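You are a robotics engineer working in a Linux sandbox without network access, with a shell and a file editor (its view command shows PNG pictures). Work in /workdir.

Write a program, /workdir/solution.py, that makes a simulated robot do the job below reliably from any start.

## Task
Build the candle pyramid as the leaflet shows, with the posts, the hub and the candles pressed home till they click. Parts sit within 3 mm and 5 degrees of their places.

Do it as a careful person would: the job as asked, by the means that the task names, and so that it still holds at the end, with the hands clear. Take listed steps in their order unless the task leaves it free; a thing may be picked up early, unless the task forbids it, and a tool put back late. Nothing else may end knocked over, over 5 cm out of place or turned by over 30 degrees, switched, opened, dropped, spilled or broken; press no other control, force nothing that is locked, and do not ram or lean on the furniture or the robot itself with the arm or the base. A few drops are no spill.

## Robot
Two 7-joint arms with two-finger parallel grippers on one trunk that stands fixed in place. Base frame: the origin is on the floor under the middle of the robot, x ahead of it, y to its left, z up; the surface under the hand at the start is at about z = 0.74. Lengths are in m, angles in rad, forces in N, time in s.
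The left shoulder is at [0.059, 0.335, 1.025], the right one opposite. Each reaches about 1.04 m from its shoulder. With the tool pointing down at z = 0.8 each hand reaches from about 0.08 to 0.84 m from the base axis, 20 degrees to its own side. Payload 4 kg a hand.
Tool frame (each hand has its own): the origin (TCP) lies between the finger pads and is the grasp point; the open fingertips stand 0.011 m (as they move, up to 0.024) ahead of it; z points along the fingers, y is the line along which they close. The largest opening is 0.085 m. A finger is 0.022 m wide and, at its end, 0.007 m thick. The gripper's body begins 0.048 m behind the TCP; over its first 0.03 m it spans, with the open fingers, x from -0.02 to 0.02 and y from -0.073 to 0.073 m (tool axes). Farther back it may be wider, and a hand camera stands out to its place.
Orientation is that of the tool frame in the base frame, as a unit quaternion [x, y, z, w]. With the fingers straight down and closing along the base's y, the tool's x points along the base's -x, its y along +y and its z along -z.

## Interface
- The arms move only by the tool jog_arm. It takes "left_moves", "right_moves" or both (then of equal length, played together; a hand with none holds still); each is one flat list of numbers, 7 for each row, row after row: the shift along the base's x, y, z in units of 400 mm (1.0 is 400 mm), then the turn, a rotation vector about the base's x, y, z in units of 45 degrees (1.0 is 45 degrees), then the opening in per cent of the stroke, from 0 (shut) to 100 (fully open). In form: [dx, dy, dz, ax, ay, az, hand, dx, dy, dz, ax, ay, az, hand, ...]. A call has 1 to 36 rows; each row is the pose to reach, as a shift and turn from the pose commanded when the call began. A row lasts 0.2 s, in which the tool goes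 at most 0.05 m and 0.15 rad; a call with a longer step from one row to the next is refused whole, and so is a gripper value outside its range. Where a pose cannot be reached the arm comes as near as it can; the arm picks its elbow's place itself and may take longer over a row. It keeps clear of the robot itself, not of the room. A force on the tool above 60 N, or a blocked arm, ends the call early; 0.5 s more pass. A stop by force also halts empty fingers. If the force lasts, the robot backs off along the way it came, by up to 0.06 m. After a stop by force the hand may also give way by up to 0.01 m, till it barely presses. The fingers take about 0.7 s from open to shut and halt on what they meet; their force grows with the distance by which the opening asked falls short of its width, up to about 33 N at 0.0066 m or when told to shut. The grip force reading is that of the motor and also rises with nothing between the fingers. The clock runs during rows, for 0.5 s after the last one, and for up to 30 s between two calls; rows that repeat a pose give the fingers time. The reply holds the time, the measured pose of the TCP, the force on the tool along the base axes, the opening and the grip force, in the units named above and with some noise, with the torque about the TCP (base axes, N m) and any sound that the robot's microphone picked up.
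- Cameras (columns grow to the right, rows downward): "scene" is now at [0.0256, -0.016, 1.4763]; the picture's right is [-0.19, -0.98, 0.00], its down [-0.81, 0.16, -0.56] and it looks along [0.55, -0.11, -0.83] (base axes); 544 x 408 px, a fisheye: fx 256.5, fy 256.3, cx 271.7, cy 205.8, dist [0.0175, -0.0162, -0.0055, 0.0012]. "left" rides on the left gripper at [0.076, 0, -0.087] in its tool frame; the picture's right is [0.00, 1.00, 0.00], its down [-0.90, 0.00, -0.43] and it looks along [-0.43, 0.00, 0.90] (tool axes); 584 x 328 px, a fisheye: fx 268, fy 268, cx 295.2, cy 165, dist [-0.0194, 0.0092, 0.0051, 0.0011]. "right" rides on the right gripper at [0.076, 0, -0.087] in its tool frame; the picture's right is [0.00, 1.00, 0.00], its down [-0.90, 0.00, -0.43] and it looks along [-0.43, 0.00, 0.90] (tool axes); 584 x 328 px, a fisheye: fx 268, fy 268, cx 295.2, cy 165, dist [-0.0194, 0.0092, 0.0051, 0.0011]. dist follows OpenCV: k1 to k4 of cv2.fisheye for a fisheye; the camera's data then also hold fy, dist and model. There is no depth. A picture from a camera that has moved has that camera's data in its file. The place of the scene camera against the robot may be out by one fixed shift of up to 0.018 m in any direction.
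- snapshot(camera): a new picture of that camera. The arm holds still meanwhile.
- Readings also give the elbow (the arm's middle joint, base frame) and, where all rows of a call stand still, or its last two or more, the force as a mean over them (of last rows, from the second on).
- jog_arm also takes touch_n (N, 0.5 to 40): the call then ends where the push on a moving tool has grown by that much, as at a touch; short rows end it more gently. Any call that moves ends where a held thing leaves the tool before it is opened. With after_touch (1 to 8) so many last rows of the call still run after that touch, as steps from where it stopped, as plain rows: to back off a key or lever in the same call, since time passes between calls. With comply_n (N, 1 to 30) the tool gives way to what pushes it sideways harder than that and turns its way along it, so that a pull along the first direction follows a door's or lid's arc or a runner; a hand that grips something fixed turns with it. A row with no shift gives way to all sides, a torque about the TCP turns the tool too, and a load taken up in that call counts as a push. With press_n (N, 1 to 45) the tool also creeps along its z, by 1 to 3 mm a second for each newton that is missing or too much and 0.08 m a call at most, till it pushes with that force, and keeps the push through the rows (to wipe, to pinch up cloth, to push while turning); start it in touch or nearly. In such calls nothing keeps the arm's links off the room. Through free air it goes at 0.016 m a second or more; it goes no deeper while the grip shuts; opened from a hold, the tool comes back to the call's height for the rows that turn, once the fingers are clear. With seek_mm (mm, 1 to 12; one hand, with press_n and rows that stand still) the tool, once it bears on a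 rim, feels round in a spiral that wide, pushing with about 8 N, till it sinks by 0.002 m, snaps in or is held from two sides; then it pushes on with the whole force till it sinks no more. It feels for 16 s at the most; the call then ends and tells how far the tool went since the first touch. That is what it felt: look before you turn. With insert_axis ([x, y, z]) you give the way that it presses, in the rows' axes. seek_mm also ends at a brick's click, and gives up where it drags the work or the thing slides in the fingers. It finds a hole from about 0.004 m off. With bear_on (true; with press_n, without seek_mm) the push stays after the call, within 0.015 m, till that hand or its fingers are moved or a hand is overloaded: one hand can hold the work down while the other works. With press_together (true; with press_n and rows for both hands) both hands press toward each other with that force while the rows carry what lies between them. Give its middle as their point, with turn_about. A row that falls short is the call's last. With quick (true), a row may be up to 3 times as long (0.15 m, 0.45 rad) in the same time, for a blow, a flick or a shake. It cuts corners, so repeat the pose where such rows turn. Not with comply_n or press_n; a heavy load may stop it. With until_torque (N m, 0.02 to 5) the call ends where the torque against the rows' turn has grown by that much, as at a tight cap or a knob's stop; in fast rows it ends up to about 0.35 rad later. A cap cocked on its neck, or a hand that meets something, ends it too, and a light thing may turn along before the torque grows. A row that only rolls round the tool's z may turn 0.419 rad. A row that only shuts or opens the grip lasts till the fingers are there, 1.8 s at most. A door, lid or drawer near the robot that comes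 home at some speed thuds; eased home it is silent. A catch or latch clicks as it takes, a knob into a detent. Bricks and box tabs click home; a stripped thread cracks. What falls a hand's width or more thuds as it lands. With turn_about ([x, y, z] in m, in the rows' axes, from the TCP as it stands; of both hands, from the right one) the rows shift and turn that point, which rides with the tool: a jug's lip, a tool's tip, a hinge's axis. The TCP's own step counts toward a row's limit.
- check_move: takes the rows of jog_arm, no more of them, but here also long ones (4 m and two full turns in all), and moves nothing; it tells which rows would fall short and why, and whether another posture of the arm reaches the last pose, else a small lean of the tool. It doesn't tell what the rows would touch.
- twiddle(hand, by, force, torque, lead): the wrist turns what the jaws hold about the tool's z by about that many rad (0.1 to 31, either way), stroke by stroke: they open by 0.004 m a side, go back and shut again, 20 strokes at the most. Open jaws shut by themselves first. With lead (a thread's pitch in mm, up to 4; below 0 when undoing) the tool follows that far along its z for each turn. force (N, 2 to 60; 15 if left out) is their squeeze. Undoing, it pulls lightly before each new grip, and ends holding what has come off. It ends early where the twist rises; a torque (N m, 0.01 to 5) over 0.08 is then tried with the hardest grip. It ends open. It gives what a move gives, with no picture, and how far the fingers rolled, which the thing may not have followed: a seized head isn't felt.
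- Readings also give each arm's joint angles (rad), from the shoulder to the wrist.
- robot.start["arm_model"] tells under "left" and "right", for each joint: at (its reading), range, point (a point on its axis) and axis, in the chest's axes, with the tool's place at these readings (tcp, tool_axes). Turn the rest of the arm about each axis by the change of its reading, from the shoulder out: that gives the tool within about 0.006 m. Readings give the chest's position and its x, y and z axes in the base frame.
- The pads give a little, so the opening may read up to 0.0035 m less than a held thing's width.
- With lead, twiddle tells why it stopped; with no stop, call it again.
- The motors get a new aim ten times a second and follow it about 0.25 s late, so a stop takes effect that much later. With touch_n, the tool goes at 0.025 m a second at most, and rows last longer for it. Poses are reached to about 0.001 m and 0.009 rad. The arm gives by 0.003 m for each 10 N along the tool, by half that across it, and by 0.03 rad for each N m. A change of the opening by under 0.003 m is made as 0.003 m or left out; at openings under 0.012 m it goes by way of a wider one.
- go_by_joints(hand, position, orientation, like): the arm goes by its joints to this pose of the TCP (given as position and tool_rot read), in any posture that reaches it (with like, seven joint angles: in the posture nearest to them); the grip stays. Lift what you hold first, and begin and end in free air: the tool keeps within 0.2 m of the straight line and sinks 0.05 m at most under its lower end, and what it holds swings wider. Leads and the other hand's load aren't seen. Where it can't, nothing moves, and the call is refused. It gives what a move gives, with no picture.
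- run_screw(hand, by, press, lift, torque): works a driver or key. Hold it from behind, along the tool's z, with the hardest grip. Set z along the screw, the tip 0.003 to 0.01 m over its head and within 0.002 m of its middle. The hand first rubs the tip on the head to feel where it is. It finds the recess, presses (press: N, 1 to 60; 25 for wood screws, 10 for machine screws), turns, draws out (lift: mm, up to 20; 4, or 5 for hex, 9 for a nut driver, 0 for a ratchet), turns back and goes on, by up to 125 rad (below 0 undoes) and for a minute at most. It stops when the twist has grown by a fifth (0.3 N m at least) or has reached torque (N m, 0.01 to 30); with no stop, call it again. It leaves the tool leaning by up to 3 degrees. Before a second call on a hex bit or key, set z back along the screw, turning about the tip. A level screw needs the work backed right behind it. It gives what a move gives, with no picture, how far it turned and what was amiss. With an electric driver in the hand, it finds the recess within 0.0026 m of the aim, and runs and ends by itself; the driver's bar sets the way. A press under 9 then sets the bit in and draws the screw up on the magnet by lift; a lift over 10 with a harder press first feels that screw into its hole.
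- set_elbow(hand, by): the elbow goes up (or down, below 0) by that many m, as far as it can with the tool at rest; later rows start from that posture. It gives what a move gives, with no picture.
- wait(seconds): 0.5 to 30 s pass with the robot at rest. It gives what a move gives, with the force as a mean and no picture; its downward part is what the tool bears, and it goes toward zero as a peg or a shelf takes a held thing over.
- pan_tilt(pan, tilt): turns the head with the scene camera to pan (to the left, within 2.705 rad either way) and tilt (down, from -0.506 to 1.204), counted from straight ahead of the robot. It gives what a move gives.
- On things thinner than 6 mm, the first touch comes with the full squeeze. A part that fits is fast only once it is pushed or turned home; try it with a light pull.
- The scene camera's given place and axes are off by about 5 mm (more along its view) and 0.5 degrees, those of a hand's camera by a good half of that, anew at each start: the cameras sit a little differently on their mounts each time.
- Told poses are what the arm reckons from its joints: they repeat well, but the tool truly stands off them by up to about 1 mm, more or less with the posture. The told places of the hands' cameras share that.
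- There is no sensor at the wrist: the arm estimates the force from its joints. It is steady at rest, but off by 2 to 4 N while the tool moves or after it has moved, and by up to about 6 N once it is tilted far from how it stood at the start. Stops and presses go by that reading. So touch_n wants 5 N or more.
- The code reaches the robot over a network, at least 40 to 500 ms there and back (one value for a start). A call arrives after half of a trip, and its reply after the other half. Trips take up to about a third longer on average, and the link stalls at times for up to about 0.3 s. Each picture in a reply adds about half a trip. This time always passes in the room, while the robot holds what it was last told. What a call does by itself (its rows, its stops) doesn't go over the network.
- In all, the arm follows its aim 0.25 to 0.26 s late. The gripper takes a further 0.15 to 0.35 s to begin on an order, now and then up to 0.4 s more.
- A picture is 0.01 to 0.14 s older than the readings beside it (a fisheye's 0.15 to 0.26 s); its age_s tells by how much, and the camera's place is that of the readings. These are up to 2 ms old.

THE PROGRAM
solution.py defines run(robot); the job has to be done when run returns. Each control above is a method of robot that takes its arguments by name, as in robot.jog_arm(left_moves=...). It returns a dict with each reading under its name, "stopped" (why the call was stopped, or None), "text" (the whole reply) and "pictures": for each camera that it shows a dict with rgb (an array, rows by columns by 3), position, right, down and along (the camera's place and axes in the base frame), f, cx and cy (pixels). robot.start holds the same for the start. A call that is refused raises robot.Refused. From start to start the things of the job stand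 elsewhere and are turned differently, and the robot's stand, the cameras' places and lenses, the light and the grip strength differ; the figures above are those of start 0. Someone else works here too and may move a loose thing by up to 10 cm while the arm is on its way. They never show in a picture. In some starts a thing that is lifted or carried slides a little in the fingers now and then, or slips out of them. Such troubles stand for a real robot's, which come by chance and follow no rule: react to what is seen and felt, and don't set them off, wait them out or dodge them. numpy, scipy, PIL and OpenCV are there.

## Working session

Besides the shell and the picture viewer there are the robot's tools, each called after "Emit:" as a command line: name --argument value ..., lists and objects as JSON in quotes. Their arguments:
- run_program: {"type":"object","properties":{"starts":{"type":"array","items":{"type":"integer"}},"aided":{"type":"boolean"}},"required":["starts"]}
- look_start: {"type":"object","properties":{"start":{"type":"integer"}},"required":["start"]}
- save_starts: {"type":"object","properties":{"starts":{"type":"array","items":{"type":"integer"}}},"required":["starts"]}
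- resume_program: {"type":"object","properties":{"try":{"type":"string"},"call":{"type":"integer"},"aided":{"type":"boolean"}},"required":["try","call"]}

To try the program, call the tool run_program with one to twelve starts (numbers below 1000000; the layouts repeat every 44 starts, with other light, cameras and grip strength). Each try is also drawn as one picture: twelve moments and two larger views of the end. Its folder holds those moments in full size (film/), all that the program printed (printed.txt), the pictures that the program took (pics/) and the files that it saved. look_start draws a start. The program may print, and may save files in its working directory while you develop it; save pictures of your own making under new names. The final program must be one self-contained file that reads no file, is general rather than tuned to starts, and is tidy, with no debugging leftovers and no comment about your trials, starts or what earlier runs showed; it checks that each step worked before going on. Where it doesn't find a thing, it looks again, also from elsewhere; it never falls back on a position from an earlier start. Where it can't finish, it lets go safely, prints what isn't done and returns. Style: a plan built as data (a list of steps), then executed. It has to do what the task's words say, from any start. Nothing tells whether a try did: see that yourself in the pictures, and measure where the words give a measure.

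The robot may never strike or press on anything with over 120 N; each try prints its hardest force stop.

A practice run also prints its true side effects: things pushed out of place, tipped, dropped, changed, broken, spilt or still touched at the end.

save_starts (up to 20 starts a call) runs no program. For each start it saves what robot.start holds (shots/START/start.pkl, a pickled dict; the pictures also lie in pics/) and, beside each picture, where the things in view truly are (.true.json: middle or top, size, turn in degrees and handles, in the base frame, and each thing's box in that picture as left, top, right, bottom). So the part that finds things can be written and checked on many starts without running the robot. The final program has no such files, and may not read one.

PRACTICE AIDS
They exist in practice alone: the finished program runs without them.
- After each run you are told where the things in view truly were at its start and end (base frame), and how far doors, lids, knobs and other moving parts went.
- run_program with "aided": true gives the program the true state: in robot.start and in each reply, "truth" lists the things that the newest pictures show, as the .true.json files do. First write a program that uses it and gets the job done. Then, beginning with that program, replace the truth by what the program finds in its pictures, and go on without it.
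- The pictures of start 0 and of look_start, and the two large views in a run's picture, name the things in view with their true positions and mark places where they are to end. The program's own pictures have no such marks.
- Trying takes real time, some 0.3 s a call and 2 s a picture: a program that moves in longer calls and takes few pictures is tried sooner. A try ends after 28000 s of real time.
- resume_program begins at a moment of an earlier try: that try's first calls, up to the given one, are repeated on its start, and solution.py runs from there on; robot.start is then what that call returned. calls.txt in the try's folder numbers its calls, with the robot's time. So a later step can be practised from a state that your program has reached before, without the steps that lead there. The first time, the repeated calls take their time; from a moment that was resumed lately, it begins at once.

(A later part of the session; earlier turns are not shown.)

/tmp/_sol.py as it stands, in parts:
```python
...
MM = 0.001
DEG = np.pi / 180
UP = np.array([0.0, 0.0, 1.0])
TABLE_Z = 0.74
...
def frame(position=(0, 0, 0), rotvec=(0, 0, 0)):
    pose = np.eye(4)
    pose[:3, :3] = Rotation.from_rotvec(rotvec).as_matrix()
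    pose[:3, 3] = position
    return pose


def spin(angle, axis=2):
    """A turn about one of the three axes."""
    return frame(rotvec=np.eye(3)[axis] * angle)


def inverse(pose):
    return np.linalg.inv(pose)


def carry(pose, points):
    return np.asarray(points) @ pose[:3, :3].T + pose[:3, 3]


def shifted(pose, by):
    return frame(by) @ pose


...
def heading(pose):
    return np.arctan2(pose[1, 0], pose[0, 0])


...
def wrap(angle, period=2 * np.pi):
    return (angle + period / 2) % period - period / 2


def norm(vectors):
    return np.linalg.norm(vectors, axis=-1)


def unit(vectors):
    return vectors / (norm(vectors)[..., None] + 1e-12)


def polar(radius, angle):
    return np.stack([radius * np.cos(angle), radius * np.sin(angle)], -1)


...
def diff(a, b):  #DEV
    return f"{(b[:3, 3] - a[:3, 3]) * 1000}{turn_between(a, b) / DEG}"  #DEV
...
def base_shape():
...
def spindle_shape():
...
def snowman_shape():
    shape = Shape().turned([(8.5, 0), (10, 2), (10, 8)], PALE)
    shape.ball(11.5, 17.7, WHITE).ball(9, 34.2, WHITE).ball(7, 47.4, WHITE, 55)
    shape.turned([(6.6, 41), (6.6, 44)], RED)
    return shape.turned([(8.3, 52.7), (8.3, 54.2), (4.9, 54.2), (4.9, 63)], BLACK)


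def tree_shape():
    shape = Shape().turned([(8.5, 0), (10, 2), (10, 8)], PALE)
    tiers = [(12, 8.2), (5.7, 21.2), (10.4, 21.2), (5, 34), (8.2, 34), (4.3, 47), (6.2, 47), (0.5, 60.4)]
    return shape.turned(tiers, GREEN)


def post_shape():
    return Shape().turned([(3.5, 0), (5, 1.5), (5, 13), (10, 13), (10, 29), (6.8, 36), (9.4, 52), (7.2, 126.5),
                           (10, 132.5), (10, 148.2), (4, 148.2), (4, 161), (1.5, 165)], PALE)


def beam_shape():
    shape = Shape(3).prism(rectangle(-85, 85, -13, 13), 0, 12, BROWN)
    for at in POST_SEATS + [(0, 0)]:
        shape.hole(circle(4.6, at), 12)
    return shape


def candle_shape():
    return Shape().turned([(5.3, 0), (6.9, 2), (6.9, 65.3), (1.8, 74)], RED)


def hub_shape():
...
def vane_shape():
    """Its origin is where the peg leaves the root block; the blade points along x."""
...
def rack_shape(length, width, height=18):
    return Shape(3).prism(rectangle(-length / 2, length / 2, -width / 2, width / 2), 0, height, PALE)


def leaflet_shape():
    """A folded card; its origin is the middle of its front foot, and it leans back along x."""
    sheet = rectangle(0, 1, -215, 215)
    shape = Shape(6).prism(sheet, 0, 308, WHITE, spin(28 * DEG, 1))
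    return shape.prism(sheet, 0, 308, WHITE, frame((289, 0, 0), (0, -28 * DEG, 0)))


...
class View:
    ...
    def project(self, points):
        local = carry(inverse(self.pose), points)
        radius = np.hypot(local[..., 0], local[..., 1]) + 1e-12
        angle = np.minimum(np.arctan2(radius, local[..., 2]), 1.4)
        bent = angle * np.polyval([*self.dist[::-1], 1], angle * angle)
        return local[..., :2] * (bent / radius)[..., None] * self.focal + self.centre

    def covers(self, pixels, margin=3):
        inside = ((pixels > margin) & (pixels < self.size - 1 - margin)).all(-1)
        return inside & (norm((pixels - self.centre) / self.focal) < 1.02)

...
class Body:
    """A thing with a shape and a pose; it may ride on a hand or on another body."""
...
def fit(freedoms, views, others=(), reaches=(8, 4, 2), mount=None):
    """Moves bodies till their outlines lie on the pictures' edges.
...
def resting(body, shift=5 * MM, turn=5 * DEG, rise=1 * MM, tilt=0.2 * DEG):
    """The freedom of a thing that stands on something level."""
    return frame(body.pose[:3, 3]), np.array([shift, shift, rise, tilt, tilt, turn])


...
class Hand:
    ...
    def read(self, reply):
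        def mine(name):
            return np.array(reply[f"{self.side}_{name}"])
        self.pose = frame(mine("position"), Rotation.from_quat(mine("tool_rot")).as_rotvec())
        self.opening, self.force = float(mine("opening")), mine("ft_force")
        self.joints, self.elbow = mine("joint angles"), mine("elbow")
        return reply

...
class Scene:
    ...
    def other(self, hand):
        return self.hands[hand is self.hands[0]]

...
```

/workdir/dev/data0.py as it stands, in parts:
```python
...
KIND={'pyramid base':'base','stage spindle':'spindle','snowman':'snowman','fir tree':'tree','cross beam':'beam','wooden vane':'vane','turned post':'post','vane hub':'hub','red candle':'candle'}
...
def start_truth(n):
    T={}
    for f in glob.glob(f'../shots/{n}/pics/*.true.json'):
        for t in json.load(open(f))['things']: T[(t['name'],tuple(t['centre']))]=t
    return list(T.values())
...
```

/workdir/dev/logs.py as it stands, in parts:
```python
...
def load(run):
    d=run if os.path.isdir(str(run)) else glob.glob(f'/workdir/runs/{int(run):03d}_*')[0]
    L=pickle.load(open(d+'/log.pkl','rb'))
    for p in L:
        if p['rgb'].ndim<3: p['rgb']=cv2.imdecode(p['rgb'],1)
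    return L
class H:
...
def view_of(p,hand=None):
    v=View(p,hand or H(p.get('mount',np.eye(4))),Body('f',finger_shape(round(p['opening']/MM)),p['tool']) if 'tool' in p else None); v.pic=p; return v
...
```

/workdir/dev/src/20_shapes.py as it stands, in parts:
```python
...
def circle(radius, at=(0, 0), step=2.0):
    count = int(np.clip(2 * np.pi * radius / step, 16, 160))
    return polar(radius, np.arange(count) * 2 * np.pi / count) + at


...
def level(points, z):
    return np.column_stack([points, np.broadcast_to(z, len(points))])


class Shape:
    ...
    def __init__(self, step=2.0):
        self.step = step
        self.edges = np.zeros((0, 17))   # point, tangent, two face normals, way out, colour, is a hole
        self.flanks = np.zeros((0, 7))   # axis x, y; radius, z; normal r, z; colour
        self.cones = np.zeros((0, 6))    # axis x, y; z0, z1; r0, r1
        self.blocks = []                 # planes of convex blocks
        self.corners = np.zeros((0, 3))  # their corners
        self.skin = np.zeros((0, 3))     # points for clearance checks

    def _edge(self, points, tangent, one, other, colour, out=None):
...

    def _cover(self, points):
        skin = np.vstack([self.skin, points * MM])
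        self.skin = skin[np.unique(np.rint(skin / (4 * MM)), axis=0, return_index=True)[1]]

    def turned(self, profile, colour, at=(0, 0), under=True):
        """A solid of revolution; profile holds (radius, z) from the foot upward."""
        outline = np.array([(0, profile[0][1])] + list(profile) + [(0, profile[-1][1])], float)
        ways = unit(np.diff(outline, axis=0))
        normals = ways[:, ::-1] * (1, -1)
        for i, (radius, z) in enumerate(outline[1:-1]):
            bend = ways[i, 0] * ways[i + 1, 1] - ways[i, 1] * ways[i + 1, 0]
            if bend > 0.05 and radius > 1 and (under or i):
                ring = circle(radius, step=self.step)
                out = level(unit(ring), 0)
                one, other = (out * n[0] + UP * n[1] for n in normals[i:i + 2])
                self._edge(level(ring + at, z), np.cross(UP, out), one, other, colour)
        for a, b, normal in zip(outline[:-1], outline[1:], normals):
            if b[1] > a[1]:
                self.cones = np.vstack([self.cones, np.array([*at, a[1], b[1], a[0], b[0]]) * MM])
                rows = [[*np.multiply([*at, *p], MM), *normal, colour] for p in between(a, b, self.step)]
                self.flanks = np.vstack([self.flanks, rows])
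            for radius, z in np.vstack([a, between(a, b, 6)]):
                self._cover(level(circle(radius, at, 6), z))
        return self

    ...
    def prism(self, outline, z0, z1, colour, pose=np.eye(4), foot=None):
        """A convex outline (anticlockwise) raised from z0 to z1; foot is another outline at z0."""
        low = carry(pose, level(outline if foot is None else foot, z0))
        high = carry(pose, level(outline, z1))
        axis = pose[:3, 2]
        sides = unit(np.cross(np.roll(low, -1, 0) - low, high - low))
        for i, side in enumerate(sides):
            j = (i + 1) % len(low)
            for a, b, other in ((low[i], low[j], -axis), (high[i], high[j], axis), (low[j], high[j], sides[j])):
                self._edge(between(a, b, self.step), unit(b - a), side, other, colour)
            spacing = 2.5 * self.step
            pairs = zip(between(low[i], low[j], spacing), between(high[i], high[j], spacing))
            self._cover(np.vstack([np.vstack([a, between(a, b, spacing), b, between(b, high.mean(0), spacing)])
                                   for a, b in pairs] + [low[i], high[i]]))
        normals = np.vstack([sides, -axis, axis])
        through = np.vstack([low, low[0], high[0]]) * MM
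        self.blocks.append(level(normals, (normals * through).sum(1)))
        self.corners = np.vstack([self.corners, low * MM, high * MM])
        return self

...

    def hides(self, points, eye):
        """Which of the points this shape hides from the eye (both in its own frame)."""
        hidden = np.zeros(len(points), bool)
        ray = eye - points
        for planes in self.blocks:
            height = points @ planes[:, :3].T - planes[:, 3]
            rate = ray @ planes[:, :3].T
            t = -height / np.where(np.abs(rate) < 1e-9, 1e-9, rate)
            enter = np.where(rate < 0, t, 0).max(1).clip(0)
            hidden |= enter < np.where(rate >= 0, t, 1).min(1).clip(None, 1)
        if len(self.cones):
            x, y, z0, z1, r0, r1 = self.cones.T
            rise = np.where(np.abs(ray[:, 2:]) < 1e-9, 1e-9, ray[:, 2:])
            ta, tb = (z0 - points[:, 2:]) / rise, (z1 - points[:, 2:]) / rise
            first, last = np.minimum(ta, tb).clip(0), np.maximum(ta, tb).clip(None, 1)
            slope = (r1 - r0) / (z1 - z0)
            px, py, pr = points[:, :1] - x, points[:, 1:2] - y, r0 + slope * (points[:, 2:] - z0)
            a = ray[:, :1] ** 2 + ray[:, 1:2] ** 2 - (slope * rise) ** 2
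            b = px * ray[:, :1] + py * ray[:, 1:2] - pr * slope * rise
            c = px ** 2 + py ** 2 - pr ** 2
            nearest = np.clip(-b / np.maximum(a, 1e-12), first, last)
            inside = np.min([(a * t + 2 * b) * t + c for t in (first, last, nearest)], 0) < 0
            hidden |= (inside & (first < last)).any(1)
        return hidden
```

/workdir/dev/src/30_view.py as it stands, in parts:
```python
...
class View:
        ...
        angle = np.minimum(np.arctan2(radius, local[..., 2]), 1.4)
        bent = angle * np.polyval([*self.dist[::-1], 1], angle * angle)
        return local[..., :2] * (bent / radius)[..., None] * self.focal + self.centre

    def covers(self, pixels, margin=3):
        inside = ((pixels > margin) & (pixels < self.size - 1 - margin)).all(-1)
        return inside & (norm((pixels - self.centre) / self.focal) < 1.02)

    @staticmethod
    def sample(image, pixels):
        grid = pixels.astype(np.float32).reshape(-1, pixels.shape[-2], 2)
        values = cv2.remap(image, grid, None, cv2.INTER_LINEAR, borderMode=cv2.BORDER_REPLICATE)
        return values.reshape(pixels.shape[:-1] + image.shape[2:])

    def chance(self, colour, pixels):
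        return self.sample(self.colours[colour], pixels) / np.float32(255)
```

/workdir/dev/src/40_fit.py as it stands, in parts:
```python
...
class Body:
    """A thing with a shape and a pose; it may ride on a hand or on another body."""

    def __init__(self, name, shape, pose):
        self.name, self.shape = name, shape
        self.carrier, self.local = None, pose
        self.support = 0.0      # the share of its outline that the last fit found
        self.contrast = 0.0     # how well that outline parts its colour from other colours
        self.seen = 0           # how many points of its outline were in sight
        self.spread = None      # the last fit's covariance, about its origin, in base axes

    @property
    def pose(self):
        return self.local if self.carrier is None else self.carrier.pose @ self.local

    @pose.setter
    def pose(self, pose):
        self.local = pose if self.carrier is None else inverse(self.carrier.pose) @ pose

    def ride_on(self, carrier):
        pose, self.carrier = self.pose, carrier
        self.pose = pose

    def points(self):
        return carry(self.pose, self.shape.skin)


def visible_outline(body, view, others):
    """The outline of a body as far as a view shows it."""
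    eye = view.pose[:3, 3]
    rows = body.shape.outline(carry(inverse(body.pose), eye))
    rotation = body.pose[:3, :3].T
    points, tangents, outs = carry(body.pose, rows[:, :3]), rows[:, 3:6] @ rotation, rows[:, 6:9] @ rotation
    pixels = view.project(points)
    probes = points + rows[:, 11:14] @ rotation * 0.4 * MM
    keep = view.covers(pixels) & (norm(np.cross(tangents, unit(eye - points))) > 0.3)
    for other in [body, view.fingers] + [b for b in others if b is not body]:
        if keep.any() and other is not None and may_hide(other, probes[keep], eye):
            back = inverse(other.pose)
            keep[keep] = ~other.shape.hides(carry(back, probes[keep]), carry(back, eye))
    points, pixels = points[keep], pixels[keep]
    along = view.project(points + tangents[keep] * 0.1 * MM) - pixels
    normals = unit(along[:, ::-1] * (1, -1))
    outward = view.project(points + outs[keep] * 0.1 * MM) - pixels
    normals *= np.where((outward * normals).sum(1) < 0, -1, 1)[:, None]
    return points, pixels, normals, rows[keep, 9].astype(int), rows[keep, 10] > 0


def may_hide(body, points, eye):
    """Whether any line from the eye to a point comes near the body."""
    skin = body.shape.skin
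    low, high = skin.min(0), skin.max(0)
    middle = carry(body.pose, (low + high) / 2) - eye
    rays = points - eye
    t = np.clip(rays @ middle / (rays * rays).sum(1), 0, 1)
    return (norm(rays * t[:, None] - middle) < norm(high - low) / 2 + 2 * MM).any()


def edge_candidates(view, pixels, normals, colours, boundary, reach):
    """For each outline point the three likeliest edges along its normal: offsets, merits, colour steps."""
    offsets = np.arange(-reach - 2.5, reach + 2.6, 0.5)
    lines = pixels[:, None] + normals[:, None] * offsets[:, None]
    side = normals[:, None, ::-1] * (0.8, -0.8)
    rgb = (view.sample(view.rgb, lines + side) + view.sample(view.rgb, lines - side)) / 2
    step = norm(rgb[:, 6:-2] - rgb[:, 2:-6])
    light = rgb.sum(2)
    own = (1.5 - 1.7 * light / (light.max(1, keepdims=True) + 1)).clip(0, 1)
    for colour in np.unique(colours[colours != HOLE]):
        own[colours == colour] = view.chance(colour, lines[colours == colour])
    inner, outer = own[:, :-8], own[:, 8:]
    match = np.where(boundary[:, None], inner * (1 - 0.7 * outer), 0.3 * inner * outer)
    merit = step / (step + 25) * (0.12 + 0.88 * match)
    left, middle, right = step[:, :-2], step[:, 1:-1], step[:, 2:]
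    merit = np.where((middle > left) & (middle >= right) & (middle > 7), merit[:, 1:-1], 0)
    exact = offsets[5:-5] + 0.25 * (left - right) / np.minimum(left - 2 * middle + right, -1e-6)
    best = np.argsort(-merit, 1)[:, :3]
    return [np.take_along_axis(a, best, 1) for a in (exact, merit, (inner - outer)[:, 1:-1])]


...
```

View /workdir/v/a.png

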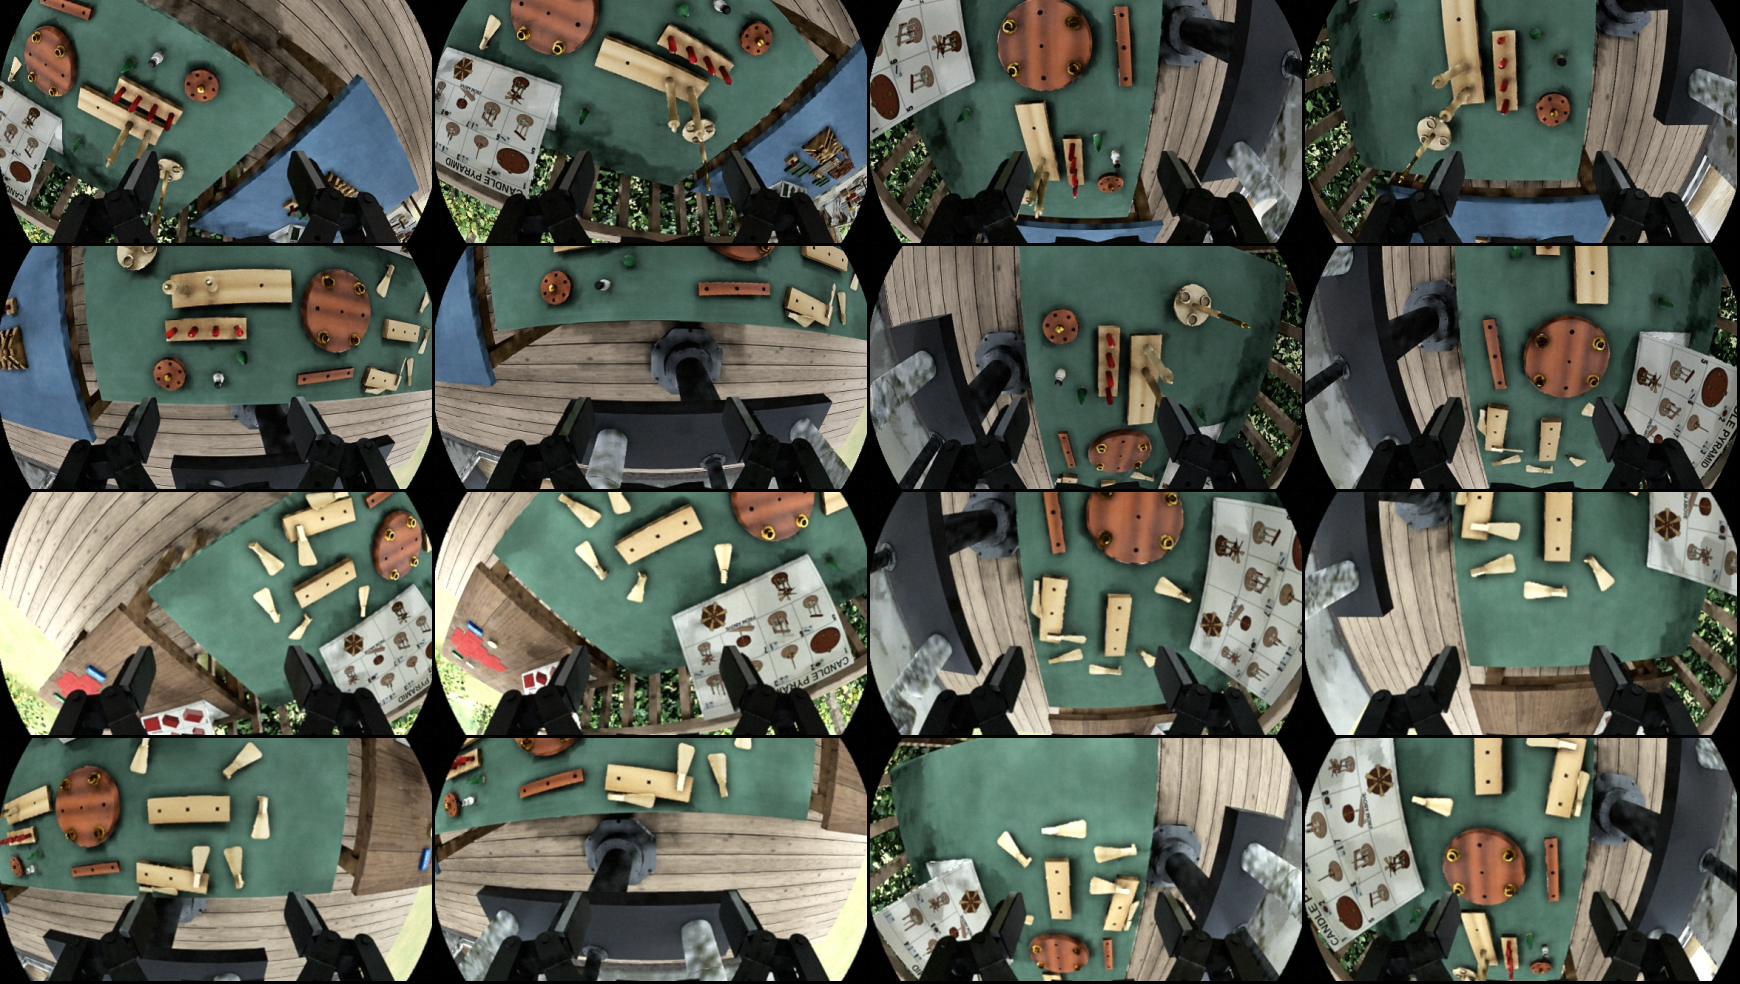

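```bash
cd /workdir/dev; python3 - <<'E'
p='src/20_shapes.py'; s=open(p).read()
s=s.replace("""        self.skin = np.zeros((0, 3))     # points for clearance checks
""","""        self.skin = np.zeros((0, 3))     # points all over its surface
        self.tones = np.zeros(0, int)    # their colours
""")
s=s.replace("""    def _cover(self, points):
        skin = np.vstack([self.skin, points * MM])
        self.skin = skin[np.unique(np.rint(skin / (4 * MM)), axis=0, return_index=True)[1]]
""","""    def _cover(self, points, colour):
        skin, tones = np.vstack([self.skin, points * MM]), np.append(self.tones, [colour] * len(points))
        keep = np.unique(np.rint(skin / (4 * MM)), axis=0, return_index=True)[1]
        self.skin, self.tones = skin[keep], tones[keep]
""")
s=s.replace("self._cover(level(circle(radius, at, 6), z))","self._cover(level(circle(radius, at, 6), z), colour)")
s=s.replace("for a, b in pairs] + [low[i], high[i]]))","for a, b in pairs] + [low[i], high[i]]), colour)")
open(p,'w').write(s)
p='src/30_view.py'; s=open(p).read()
s=s.replace("""    @staticmethod
    def sample""","""    def silhouette(self, body):
        \"\"\"The pixels that a body takes up, with a small margin.\"\"\"
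        flat = (np.indices(self.size[::-1] // 2)[::-1].transpose(1, 2, 0) * 2 + 0.5 - self.centre) / self.focal
        angles = np.linspace(0, 1.4, 50)
        angle = np.interp(norm(flat), angles * np.polyval([*self.dist[::-1], 1], angles ** 2), angles)
        camera = inverse(body.pose) @ self.pose
        far = carry(camera, 2 * np.dstack([unit(flat) * np.sin(angle)[..., None], np.cos(angle)]))
        mask = body.shape.may_hide(far, camera[:3, 3])
        mask[mask] = body.shape.hides(far[mask], camera[:3, 3])
        return cv2.dilate(mask.repeat(2, 0).repeat(2, 1).astype(np.uint8), np.ones((3, 3))) > 0

    @staticmethod
    def sample""")
open(p,'w').write(s)
p='src/20_shapes.py'; s=open(p).read()
s=s.replace('''    def hides(self, points, eye):
        """Which of the points this shape hides from the eye (both in its own frame)."""
''','''    def may_hide(self, points, eye):
        """Which lines from the eye to the points come near this shape (both in its own frame)."""
        rays, middle = points - eye, self.middle - eye
        t = np.clip(rays @ middle / (rays * rays).sum(-1), 0, 1)
        return norm(rays * t[..., None] - middle) < self.radius + 2 * MM

    def hides(self, points, eye):
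        """Which of the points this shape hides from the eye."""
''')
s=s.replace("""        self.skin, self.tones = skin[keep], tones[keep]
""","""        self.skin, self.tones = skin[keep], tones[keep]
        self.middle, self.radius = (skin.min(0) + skin.max(0)) / 2, norm(np.ptp(skin, axis=0)) / 2
""")
s=s.replace("""        self.tones = np.zeros(0, int)    # their colours
""","""        self.tones = np.zeros(0, int)    # their colours
        self.middle, self.radius = np.zeros(3), 0.0
""")
open(p,'w').write(s)
p='src/40_fit.py'; s=open(p).read()
s=s.replace("""        if keep.any() and other is not None and may_hide(other, probes[keep], eye):
            back = inverse(other.pose)
            keep[keep] = ~other.shape.hides(carry(back, probes[keep]), carry(back, eye))
""","""        back = inverse(other.pose)
        targets, source = carry(back, probes[keep]), carry(back, eye)
        if other.shape.may_hide(targets, source).any():
            keep[keep] = ~other.shape.hides(targets, source)
""")
a=s.index("def may_hide(body"); b=s.index("def edge_candidates"); s=s[:a]+s[b:]
s=s.replace("""    def points(self):
        return carry(self.pose, self.shape.skin)
""","""    @property
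    def middle(self):
        return carry(self.pose, self.shape.middle)

    def points(self):
        return carry(self.pose, self.shape.skin)
""")
open(p,'w').write(s)
E
cat > t24.py <<'E'
from lib import *
from scipy.spatial import ConvexHull
# stable poses of the vane
sh=vane_shape(); P=sh.corners*1000
vol=[(33.8*11.8*11.8,(11.1,0,5.9)),(6.8*6.8*13,(0,0,-6.5)),(2*63.7*30,(60,0,5.8))]
com=sum(v*np.array(c) for v,c in vol)/sum(v for v,c in vol); print(com)
h=ConvexHull(P)
for eq,s in zip(h.equations,h.simplices):
    n=eq[:3]; d=-(com@n+eq[3]); q=com+n*d; T=P[s]; w=np.linalg.lstsq(np.r_[T.T,[[1,1,1]]],np.r_[q,1],rcond=None)[0]
    if w.min()>-0.12:
        up=-n; pitch=np.degrees(np.arcsin(-up[0])); roll=np.degrees(np.arctan2(up[1],up[2])); print(f'pitch {pitch:.1f} roll {roll:.1f} tilt {np.degrees(np.arccos(up[2])):.0f} com h {d:.1f} origin z {-eq[3]:.1f} centre z {-eq[3]+up@[41.5,0,2]:.1f}',w.round(2))
E
python3 t24.py
```

```text
[30.84  0.    5.04]
pitch -5.6 roll -76.8 tilt 77 com h 10.4 origin z 6.3 centre z 10.8 [0.29 0.31 0.4 ]
pitch -8.0 roll -90.0 tilt 90 com h 11.0 origin z 6.7 centre z 12.5 [-0.09  0.69  0.4 ]
pitch 11.1 roll -30.3 tilt 32 com h 11.4 origin z 13.1 centre z 6.8 [ 0.64  0.36 -0.01]
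pitch -0.0 roll 128.5 tilt 128 com h 8.8 origin z 12.0 centre z 10.7 [0.08 0.87 0.05]
pitch -8.0 roll 90.0 tilt 90 com h 11.0 origin z 6.7 centre z 12.5 [0.4  0.55 0.04]
pitch 10.4 roll -33.3 tilt 35 com h 11.4 origin z 12.9 centre z 7.0 [0.2  0.64 0.16]
pitch 0.0 roll 167.3 tilt 167 com h 7.9 origin z 12.8 centre z 10.9 [0.18 0.62 0.2 ]
pitch 6.5 roll -45.3 tilt 46 com h 11.4 origin z 11.4 centre z 8.1 [0.1  0.63 0.28]
pitch 8.7 roll -39.1 tilt 40 com h 11.4 origin z 12.2 centre z 7.5 [0.18 0.18 0.64]
pitch 6.8 roll 149.7 tilt 149 com h 8.4 origin z 16.4 centre z 9.8 [-0.03  0.09  0.94]
pitch -78.4 roll -0.0 tilt 78 com h 36.9 origin z 5.7 centre z 46.7 [0.2  0.34 0.46]
pitch -90.0 roll 0.0 tilt 90 com h 36.6 origin z 5.8 centre z 47.3 [0.43 0.07 0.5 ]
pitch -90.0 roll 0.0 tilt 90 com h 36.6 origin z 5.8 centre z 47.3 [ 0.5  -0.07  0.57]
pitch 74.1 roll -120.3 tilt 98 com h 59.0 origin z 89.3 centre z 49.1 [0.14 0.83 0.03]
pitch 74.1 roll -120.3 tilt 98 com h 59.0 origin z 89.3 centre z 49.1 [ 0.17  0.86 -0.03]
pitch 74.1 roll 59.7 tilt 82 com h 58.8 origin z 87.7 centre z 48.1 [-0.06  0.83  0.24]
pitch 90.0 roll -180.0 tilt 90 com h 57.6 origin z 88.4 centre z 46.9 [0.17 0.49 0.34]
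```

```bash
cd /workdir/dev; cat > src/65_find.py <<'E'
# ---------------------------------------------------------------- finding things

CELL = 4 * MM
MAT_AREA = np.array([(0.18, -0.68), (1.08, 0.68)])


class Floorplan:
    """What the views show at each place and height over the mat, apart from the things known."""

    def __init__(self, views, known, area=MAT_AREA):
        self.views, self.corner = views, area[0]
        self.cells = np.ceil((area[1] - area[0]) / CELL / 4).astype(int)
        self.clear = [~view.silhouette(view.fingers) & view.covers(np.indices(view.size).T) for view in views]
        self.taken = [np.zeros(view.colours.shape, bool) for view in views]
        self.layers = {}
        for body in known:
            self.explain(body)

    def explain(self, body):
        colours = range(8) if body.name == "leaflet" else np.unique(body.shape.tones)
        for view, taken in zip(self.views, self.taken):
            taken[colours] |= view.silhouette(body)
        self.layers = {}

    def layer(self, colour, height):
        """For each cell, the shares of the views that speak for and against the colour being there."""
        if (colour, height) not in self.layers:
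            coarse = (np.indices(self.cells).transpose(1, 2, 0) * 4 + 1.5) * CELL + self.corner
            points = np.dstack([coarse, np.full(self.cells, TABLE_Z + height)])
            sums = 0
            for view, clear, taken in zip(self.views, self.clear, self.taken):
                chance, free = view.colours[colour], clear & ~taken[colour]
                picture = np.dstack([chance * free, ~chance * free, clear * np.uint8(255)])
                nearness = (0.3 / norm(points - view.pose[:3, 3])) ** 2
                grid = cv2.resize(np.dstack([view.project(points), nearness]).astype(np.float32), None, fx=4, fy=4)
                sums = sums + cv2.remap(picture, grid[..., 0], grid[..., 1], cv2.INTER_LINEAR) * grid[..., 2:]
            self.layers[colour, height] = sums[..., :2] / (sums[..., 2:] + 40)
        return self.layers[colour, height]

    def scores(self, shape, pose):
        """How well a shape in this attitude matches at each cell: its colours inside, others around."""
        points = carry(pose, shape.skin)
        tones = np.unique(shape.tones)
        chosen = np.concatenate([mine[np.linspace(0, len(mine) - 1, 70 // len(tones)).astype(int)]
                                 for mine in (np.flatnonzero(shape.tones == tone) for tone in tones)])
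        ways = polar(1.0, np.arange(16) * 22.5 * DEG)
        to_edge = (points[:, :2] @ ways.T).max(0) - points[chosen, :2] @ ways.T + 7 * MM
        around = points[chosen, :2] + ways[to_edge.argmin(1)] * to_edge.min(1)[:, None]
        total = np.zeros(self.cells * 4, np.float32)
        for point, outside, colour in zip(points[chosen], around, shape.tones[chosen]):
            spacing = 8 * MM if point[2] < 0.045 else 20 * MM
            layer = self.layer(colour, round(point[2] / spacing) * spacing)
            for place, (plus, minus) in ((point[:2], (1, 0.6)), (outside, (-1, 0))):
                here, there = zip(*[(slice(max(-k, 0), max(n - max(k, 0), 0)), slice(max(k, 0), max(n + min(k, 0), 0)))
                                    for k, n in zip(np.rint(place / CELL).astype(int), total.shape)])
                total[here] += plus * layer[there][..., 0] - minus * layer[there][..., 1]
        return total / len(chosen)

    def guesses(self, kind):
        """Poses in which a kind of thing may lie, the likeliest first."""
        found = []
        for rest in kind.rests:
            for yaw in rest.yaws:
                pose = spin(yaw) @ rest.pose
                scores = self.scores(kind.shape, pose)
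                peaks = np.argwhere((scores >= cv2.dilate(scores, np.ones((7, 7)))) & (scores > 0.02))
                found += [(scores[i, j], rest, shifted(pose, (*self.corner + np.array([i, j]) * CELL, TABLE_Z)))
                          for i, j in peaks]
        return sorted(found, key=lambda guess: -guess[0])


E
cat > src/26_kinds.py <<'E'
# ---------------------------------------------------------------- how things lie

Rest = namedtuple("Rest", "pose yaws")
Kind = namedtuple("Kind", "shape count rests")


def rest(z=0, pitch=0, roll=0, every=360, period=360):
    """A way to lie on the mat, and the headings to try it in."""
    return Rest(frame(UP * z * MM) @ spin(pitch * DEG, 1) @ spin(roll * DEG, 0), np.arange(0, period, every) * DEG)


KINDS = {
    "leaflet": Kind(leaflet_shape(), 1, [rest(every=5)]),
    "base": Kind(base_shape(), 1, [rest(every=8, period=180)]),
    "long rack": Kind(rack_shape(250, 70, 18), 1, [rest(every=5, period=180)]),
    "rack": Kind(rack_shape(170, 48, 21), 3, [rest(every=6, period=180)]),
    "beam": Kind(beam_shape(), 1, [rest(every=6, period=180)]),
    "hub": Kind(hub_shape(), 1, [rest()]),
    "spindle": Kind(spindle_shape(), 1, [rest(2)]),
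    "post": Kind(post_shape(), 2, [rest(5)]),
    "candle": Kind(candle_shape(), 4, [rest(4)]),
    "snowman": Kind(snowman_shape(), 1, [rest()]),
    "tree": Kind(tree_shape(), 2, [rest()]),
    "vane": Kind(vane_shape(), 6, [rest(13, 11, -30, 10), rest(22, 0, 0, 10), rest(6.3, -5.6, -77, 10), rest(12.8, 0, 167, 10),
                                   rest(13.7, -10, -10, 10)]),
}


E
cat > t25.py <<'E'
from logs import *
from data0 import start_truth, KIND
n=int(sys.argv[1]); L=load(f'/workdir/runs/013_start{n}'); hs={'left':H(np.eye(4)),'right':H(np.eye(4))}
V=[view_of(p,hs[p['hand']]) for p in L[:16]]; T=start_truth(n)
t0=time.time(); fp=Floorplan(V,[]); print('init',time.time()-t0)
for name,k in KINDS.items():
    t0=time.time(); G=fp.guesses(k); out=[]
    for sc,rs,P in G:
        c=carry(P,k.shape.middle)
        if all(norm(c-o[2])>max(0.02,min(0.05,k.shape.radius*.6)) for o in out): out.append((sc,P,c,k.rests.index(rs) if 0 else [r is rs for r in k.rests].index(True)))
        if len(out)>=k.count+2: break
    print(name,f'{time.time()-t0:.1f}s',[(round(float(sc),2),ri,(c[:2]*1000).round().astype(int).tolist(),round(heading(P)/DEG)) for sc,P,c,ri in out])
    print('     T',[(np.round(np.array(t['centre'][:2])*1000).astype(int).tolist(),t['yaw']) for t in T if KIND.get(t['name'])==name])
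    for sc,P,c,_ in out[:k.count]: fp.explain(Body(name,k.shape,P))
E
python3 t25.py 17; python3 t25.py 0
```

```text
init 0.8775482177734375
leaflet 2.1s [(0.3, 0, [959, -97], -10), (0.24, 0, [947, -163], 10), (0.24, 0, [889, -41], 80)]
     T []
base 0.7s [(0.41, 0, [652, 24], 88)]
     T [([656, 22], -91.0)]
long rack 0.8s [(0.66, 0, [688, 276], 95), (0.28, 0, [620, -272], 85), (0.27, 0, [472, -156], 85)]
     T []
rack 0.8s [(0.63, 0, [628, -240], 90), (0.53, 0, [476, -192], 78), (0.28, 0, [624, -308], 84), (0.27, 0, [600, 332], 90), (0.24, 0, [264, -656], 0)]
     T []
beam 0.7s [(0.45, 0, [492, 32], 96)]
     T [([491, 29], -84.0)]
hub 0.2s [(0.25, 0, [496, 420], 0)]
     T [([498, 418], 49.0)]
spindle 0.7s [(0.21, 0, [780, 476], 0)]
     T [([785, 477], -3.0)]
post 0.4s [(0.15, 0, [188, -492], 0), (0.14, 0, [188, 496], 0), (0.13, 0, [188, -576], 0), (0.13, 0, [188, -672], 0)]
     T [([685, 372], -86.0), ([688, 317], -86.0)]
candle 0.4s []
     T [([600, 398], -89.0)]
snowman 0.4s [(0.06, 0, [784, -148], 0)]
     T [([492, 306], 102.0)]
tree 0.4s []
     T [([541, 254], 79.0), ([887, 176], 64.0)]
vane 3.6s [(0.69, 0, [496, -340], 10), (0.63, 0, [731, -351], -50), (0.61, 2, [445, -159], 80), (0.42, 1, [505, -255], -10), (0.41, 3, [753, -137], 160), (0.33, 2, [590, 297], 90), (0.32, 2, [194, -635], 90), (0.32, 2, [447, -200], 100)]
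     T [([444, -157], -100.0), ([729, -350], -48.0), ([507, -259], -10.0), ([763, -140], 160.0), ([610, -393], 180.0), ([497, -344], 11.0)]
init 0.9448282718658447
leaflet 2.1s [(0.19, 0, [925, -181], -170), (0.19, 0, [918, -292], 75), (0.19, 0, [879, -209], -10)]
     T []
base 0.7s [(0.4, 0, [596, -112], 96)]
     T [([598, -113], -82.0)]
long rack 0.8s [(0.66, 0, [612, 176], 85), (0.35, 0, [388, -300], 85), (0.32, 0, [224, -556], 85)]
     T []
rack 0.9s [(0.6, 0, [528, -340], 84), (0.41, 0, [384, -340], 96), (0.29, 0, [492, 284], 84), (0.21, 0, [392, -280], 102), (0.18, 0, [228, -652], 0)]
     T []
beam 0.7s [(0.42, 0, [352, -116], 84)]
     T [([351, -116], 88.0)]
hub 0.2s [(0.25, 0, [512, 104], 0)]
     T [([513, 103], 173.0)]
spindle 0.7s [(0.2, 0, [772, 176], 0)]
     T [([772, 177], -163.0)]
post 0.5s [(0.16, 0, [188, -672], 0), (0.15, 0, [188, -516], 0), (0.12, 0, [1080, 584], 0), (0.12, 0, [188, 492], 0)]
     T [([610, 270], -90.0), ([610, 215], -90.0)]
candle 0.4s []
     T [([498, 350], -94.0)]
snowman 0.5s []
     T [([412, 9], -18.0)]
tree 0.3s []
     T [([424, 243], 26.0), ([382, 122], -101.0)]
vane 3.8s [(0.71, 0, [618, -308], -130), (0.69, 0, [685, -463], -140), (0.68, 0, [483, -534], -70), (0.65, 0, [393, -517], -90), (0.49, 2, [416, -266], 110), (0.35, 1, [425, -395], -10), (0.3, 2, [201, -563], 80), (0.3, 0, [594, -329], 20)]
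     T [([411, -267], 114.0), ([391, -516], -86.0), ([423, -400], 0.0), ([480, -531], -70.0), ([618, -307], -131.0), ([683, -462], -140.0)]
```

```bash
cd /workdir/dev; cat > t26.py <<'E'
from logs import *
from data0 import start_truth, KIND
def calib(n,verbose=True):
    L=load(f'/workdir/runs/013_start{n}'); hs={'left':H(np.eye(4)),'right':H(np.eye(4))}
    V=[view_of(p,hs[p['hand']]) for p in L]; fp=Floorplan(V[:16],[]); k=KINDS['base']
    base=Body('base',k.shape,fp.guesses(k)[0][2]); t=[t for t in start_truth(n) if t['name']=='pyramid base'][0]
    for sel,reaches in ((V[:16],(10,6,3,2)),(V[:16]+V[-8:],(4,2,2))):
        for h in hs.values():
            fit({base:resting(base,rise=.01*MM,tilt=.01*DEG)},[v for v in sel if v.hand is h],reaches=reaches,mount=np.array([3*MM]*3+[.3*DEG]*3))
            if verbose: print(n,diff(np.eye(4),h.mount_error),f'{base.support:.2f}',(base.pose[:2,3]-t['centre'][:2])*1000,round(wrap(heading(base.pose)/DEG-t['yaw'],180),1),end=' | ')
        if verbose: print()
    return L,V,hs,base
if __name__=='__main__':
    M={}
    for n in (0,1,3,4,5,11,14,15,16,17,18,19):
        L,V,hs,base=calib(n); M[n]={k:h.mount_error for k,h in hs.items()}
    pickle.dump(M,open('mounts13.pkl','wb'))
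E
time python3 t26.py
```

```text
0 [5.7  0.57 4.18][ 0.02 -0.18  0.33] 0.78 [0.01 0.8 ] 0.1 | 0 [-1.72 -1.77 -0.09][ 0.06 -0.11 -0.19] 0.75 [-0.24  0.32] 0.0 | 
0 [ 4.92 -0.11  3.98][-0.05 -0.13  0.39] 0.78 [-0.18  0.92] -0.0 | 0 [-3.11 -2.37 -0.28][-0.03  0.03 -0.11] 0.76 [-0.2   0.19] -0.0 | 
1 [ 1.53  1.1  -1.89][ 0.22  0.23 -0.49] 0.65 [0.04 0.03] -0.2 | 1 [ 2.17 -1.77 -2.37][-0.11 -0.12 -0.1 ] 0.75 [ 1.46 -0.36] -0.2 | 
1 [ 1.52 -0.24 -2.63][ 0.03  0.22 -0.52] 0.68 [0.06 0.23] -0.1 | 1 [ 0.96 -2.34 -2.  ][-0.16  0.   -0.1 ] 0.76 [ 1.2  -0.33] -0.2 | 
3 [ 5.23 -0.33  6.01][-0.1  -0.37 -0.18] 0.66 [-1.31 -1.89] -0.5 | 3 [ 0.42 -1.64  0.26][-0.15  0.18 -0.23] 0.67 [-0.62 -0.97] -0.2 | 
3 [ 3.05 -1.01  5.48][-0.21 -0.17 -0.23] 0.68 [-0.78 -1.  ] -0.2 | 3 [-0.72 -1.76  0.94][-0.14  0.3  -0.17] 0.69 [-0.5  -0.83] -0.3 | 
4 [ 1.02  4.2  -0.69][ 0.09 -0.31 -0.06] 0.70 [ 0.97 -0.02] -0.3 | 4 [-0.75  0.23 -3.06][ 0.07 -0.08 -0.02] 0.73 [0.82 0.86] 0.1 | 
4 [ 0.76  3.76 -0.66][ 0.05 -0.28 -0.01] 0.73 [0.79 0.04] -0.3 | 4 [-2.67 -0.76 -2.91][-0.05  0.14 -0.02] 0.76 [0.57 0.56] -0.1 | 
5 [2.17 1.44 0.24][-0.1  -0.25  0.09] 0.67 [-1.64 -1.25] -0.6 | 5 [ 1.82 -1.3   1.89][-0.02 -0.03 -0.15] 0.76 [-0.57 -0.66] -0.4 | 
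5 [0.7  1.4  0.68][-0.1  -0.1   0.01] 0.72 [-0.87 -0.36] -0.3 | 5 [ 0.23 -2.36  1.96][-0.15  0.15 -0.04] 0.77 [-0.41 -0.77] -0.4 | 
11 [-3.72 -0.23 -5.22][ 0.3  -0.06 -0.32] 0.74 [0.68 0.06] -0.3 | 11 [-1.14  1.   -4.96][ 0.18 -0.15 -0.41] 0.76 [ 0.57 -0.09] -0.3 | 
11 [-3.55 -1.29 -5.17][ 0.17 -0.08 -0.33] 0.77 [0.57 0.26] -0.3 | 11 [-2.6   0.02 -5.43][ 0.03 -0.01 -0.32] 0.78 [ 0.66 -0.21] -0.3 | 
14 [ 1.24 -1.08 -5.72][ 0.17  0.25 -0.21] 0.77 [-0.15 -0.88] -0.3 | 14 [ 2.63 -0.24  2.46][-0.07 -0.4   0.06] 0.72 [-0.45 -0.01] -0.1 | 
14 [ 0.71 -2.41 -6.03][-0.01  0.3  -0.22] 0.77 [-0.12 -0.47] -0.2 | 14 [ 1.52 -1.45  2.06][-0.24 -0.29  0.13] 0.74 [-0.43 -0.1 ] -0.2 | 
15 [-3.42 -3.64 -5.1 ][ 0.13 -0.07  0.02] 0.65 [0.9  0.46] 0.3 | 15 [-3.99 -3.35  1.88][-0.26 -0.11 -0.03] 0.76 [ 1.57 -0.73] 0.2 | 
15 [-3.05 -3.78 -5.14][ 0.11 -0.11  0.04] 0.68 [0.65 0.43] 0.2 | 15 [-4.94 -3.22  2.05][-0.23 -0.02 -0.01] 0.76 [ 1.38 -0.88] 0.2 | 
16 [-0.48 -1.4  -0.59][0.05 0.29 0.02] 0.69 [ 0.56 -0.07] -0.1 | 16 [ 5.75 -0.55  2.78][-0.18  0.03 -0.09] 0.66 [0.43 0.3 ] 0.3 | 
16 [-1.04 -1.49 -0.56][0.05 0.35 0.04] 0.73 [0.55 0.09] -0.0 | 16 [ 5.16 -0.86  3.1 ][-0.2   0.11 -0.12] 0.71 [ 0.19 -0.06] 0.1 | 
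17 [-1.77  1.49 -2.36][-0.   -0.2  -0.12] 0.79 [-0.59  0.06] 0.4 | 17 [-0.64 -1.97 -0.26][-0.07  0.39 -0.02] 0.72 [-1.14  1.54] 0.6 | 
17 [-2.19  0.4  -3.05][-0.16 -0.16 -0.1 ] 0.79 [-0.56 -0.17] 0.4 | 17 [-1.7  -2.36 -0.36][-0.13  0.48  0.06] 0.74 [-1.    0.96] 0.5 | 
18 [1.38 4.44 1.09][-0.07 -0.25  0.08] 0.68 [ 1.79 -1.59] -0.9 | 18 [ 1.58 -1.07  4.45][ 0.17 -0.01  0.04] 0.72 [ 0.68 -0.67] -0.1 | 
18 [0.01 4.39 1.65][-0.05 -0.21  0.25] 0.69 [ 0.52 -0.73] -0.3 | 18 [ 0.04 -2.36  4.13][0.01 0.17 0.09] 0.74 [ 0.49 -0.59] -0.2 | 
19 [ 4.46 -0.01 -4.82][-0.28  0.21 -0.19] 0.71 [-0.32  0.15] 0.6 | 19 [-0.06 -3.13  1.88][-0.16  0.13  0.26] 0.70 [-0.24 -0.05] 0.2 | 
19 [ 2.77 -2.04 -3.13][-0.46  0.46 -0.16] 0.73 [0.21 1.03] 0.4 | 19 [-0.66 -3.39  1.52][-0.2   0.18  0.31] 0.73 [-0.16  0.16] 0.3 | 
real	0m43.773s
user	0m46.505s
sys	0m0.986s
```

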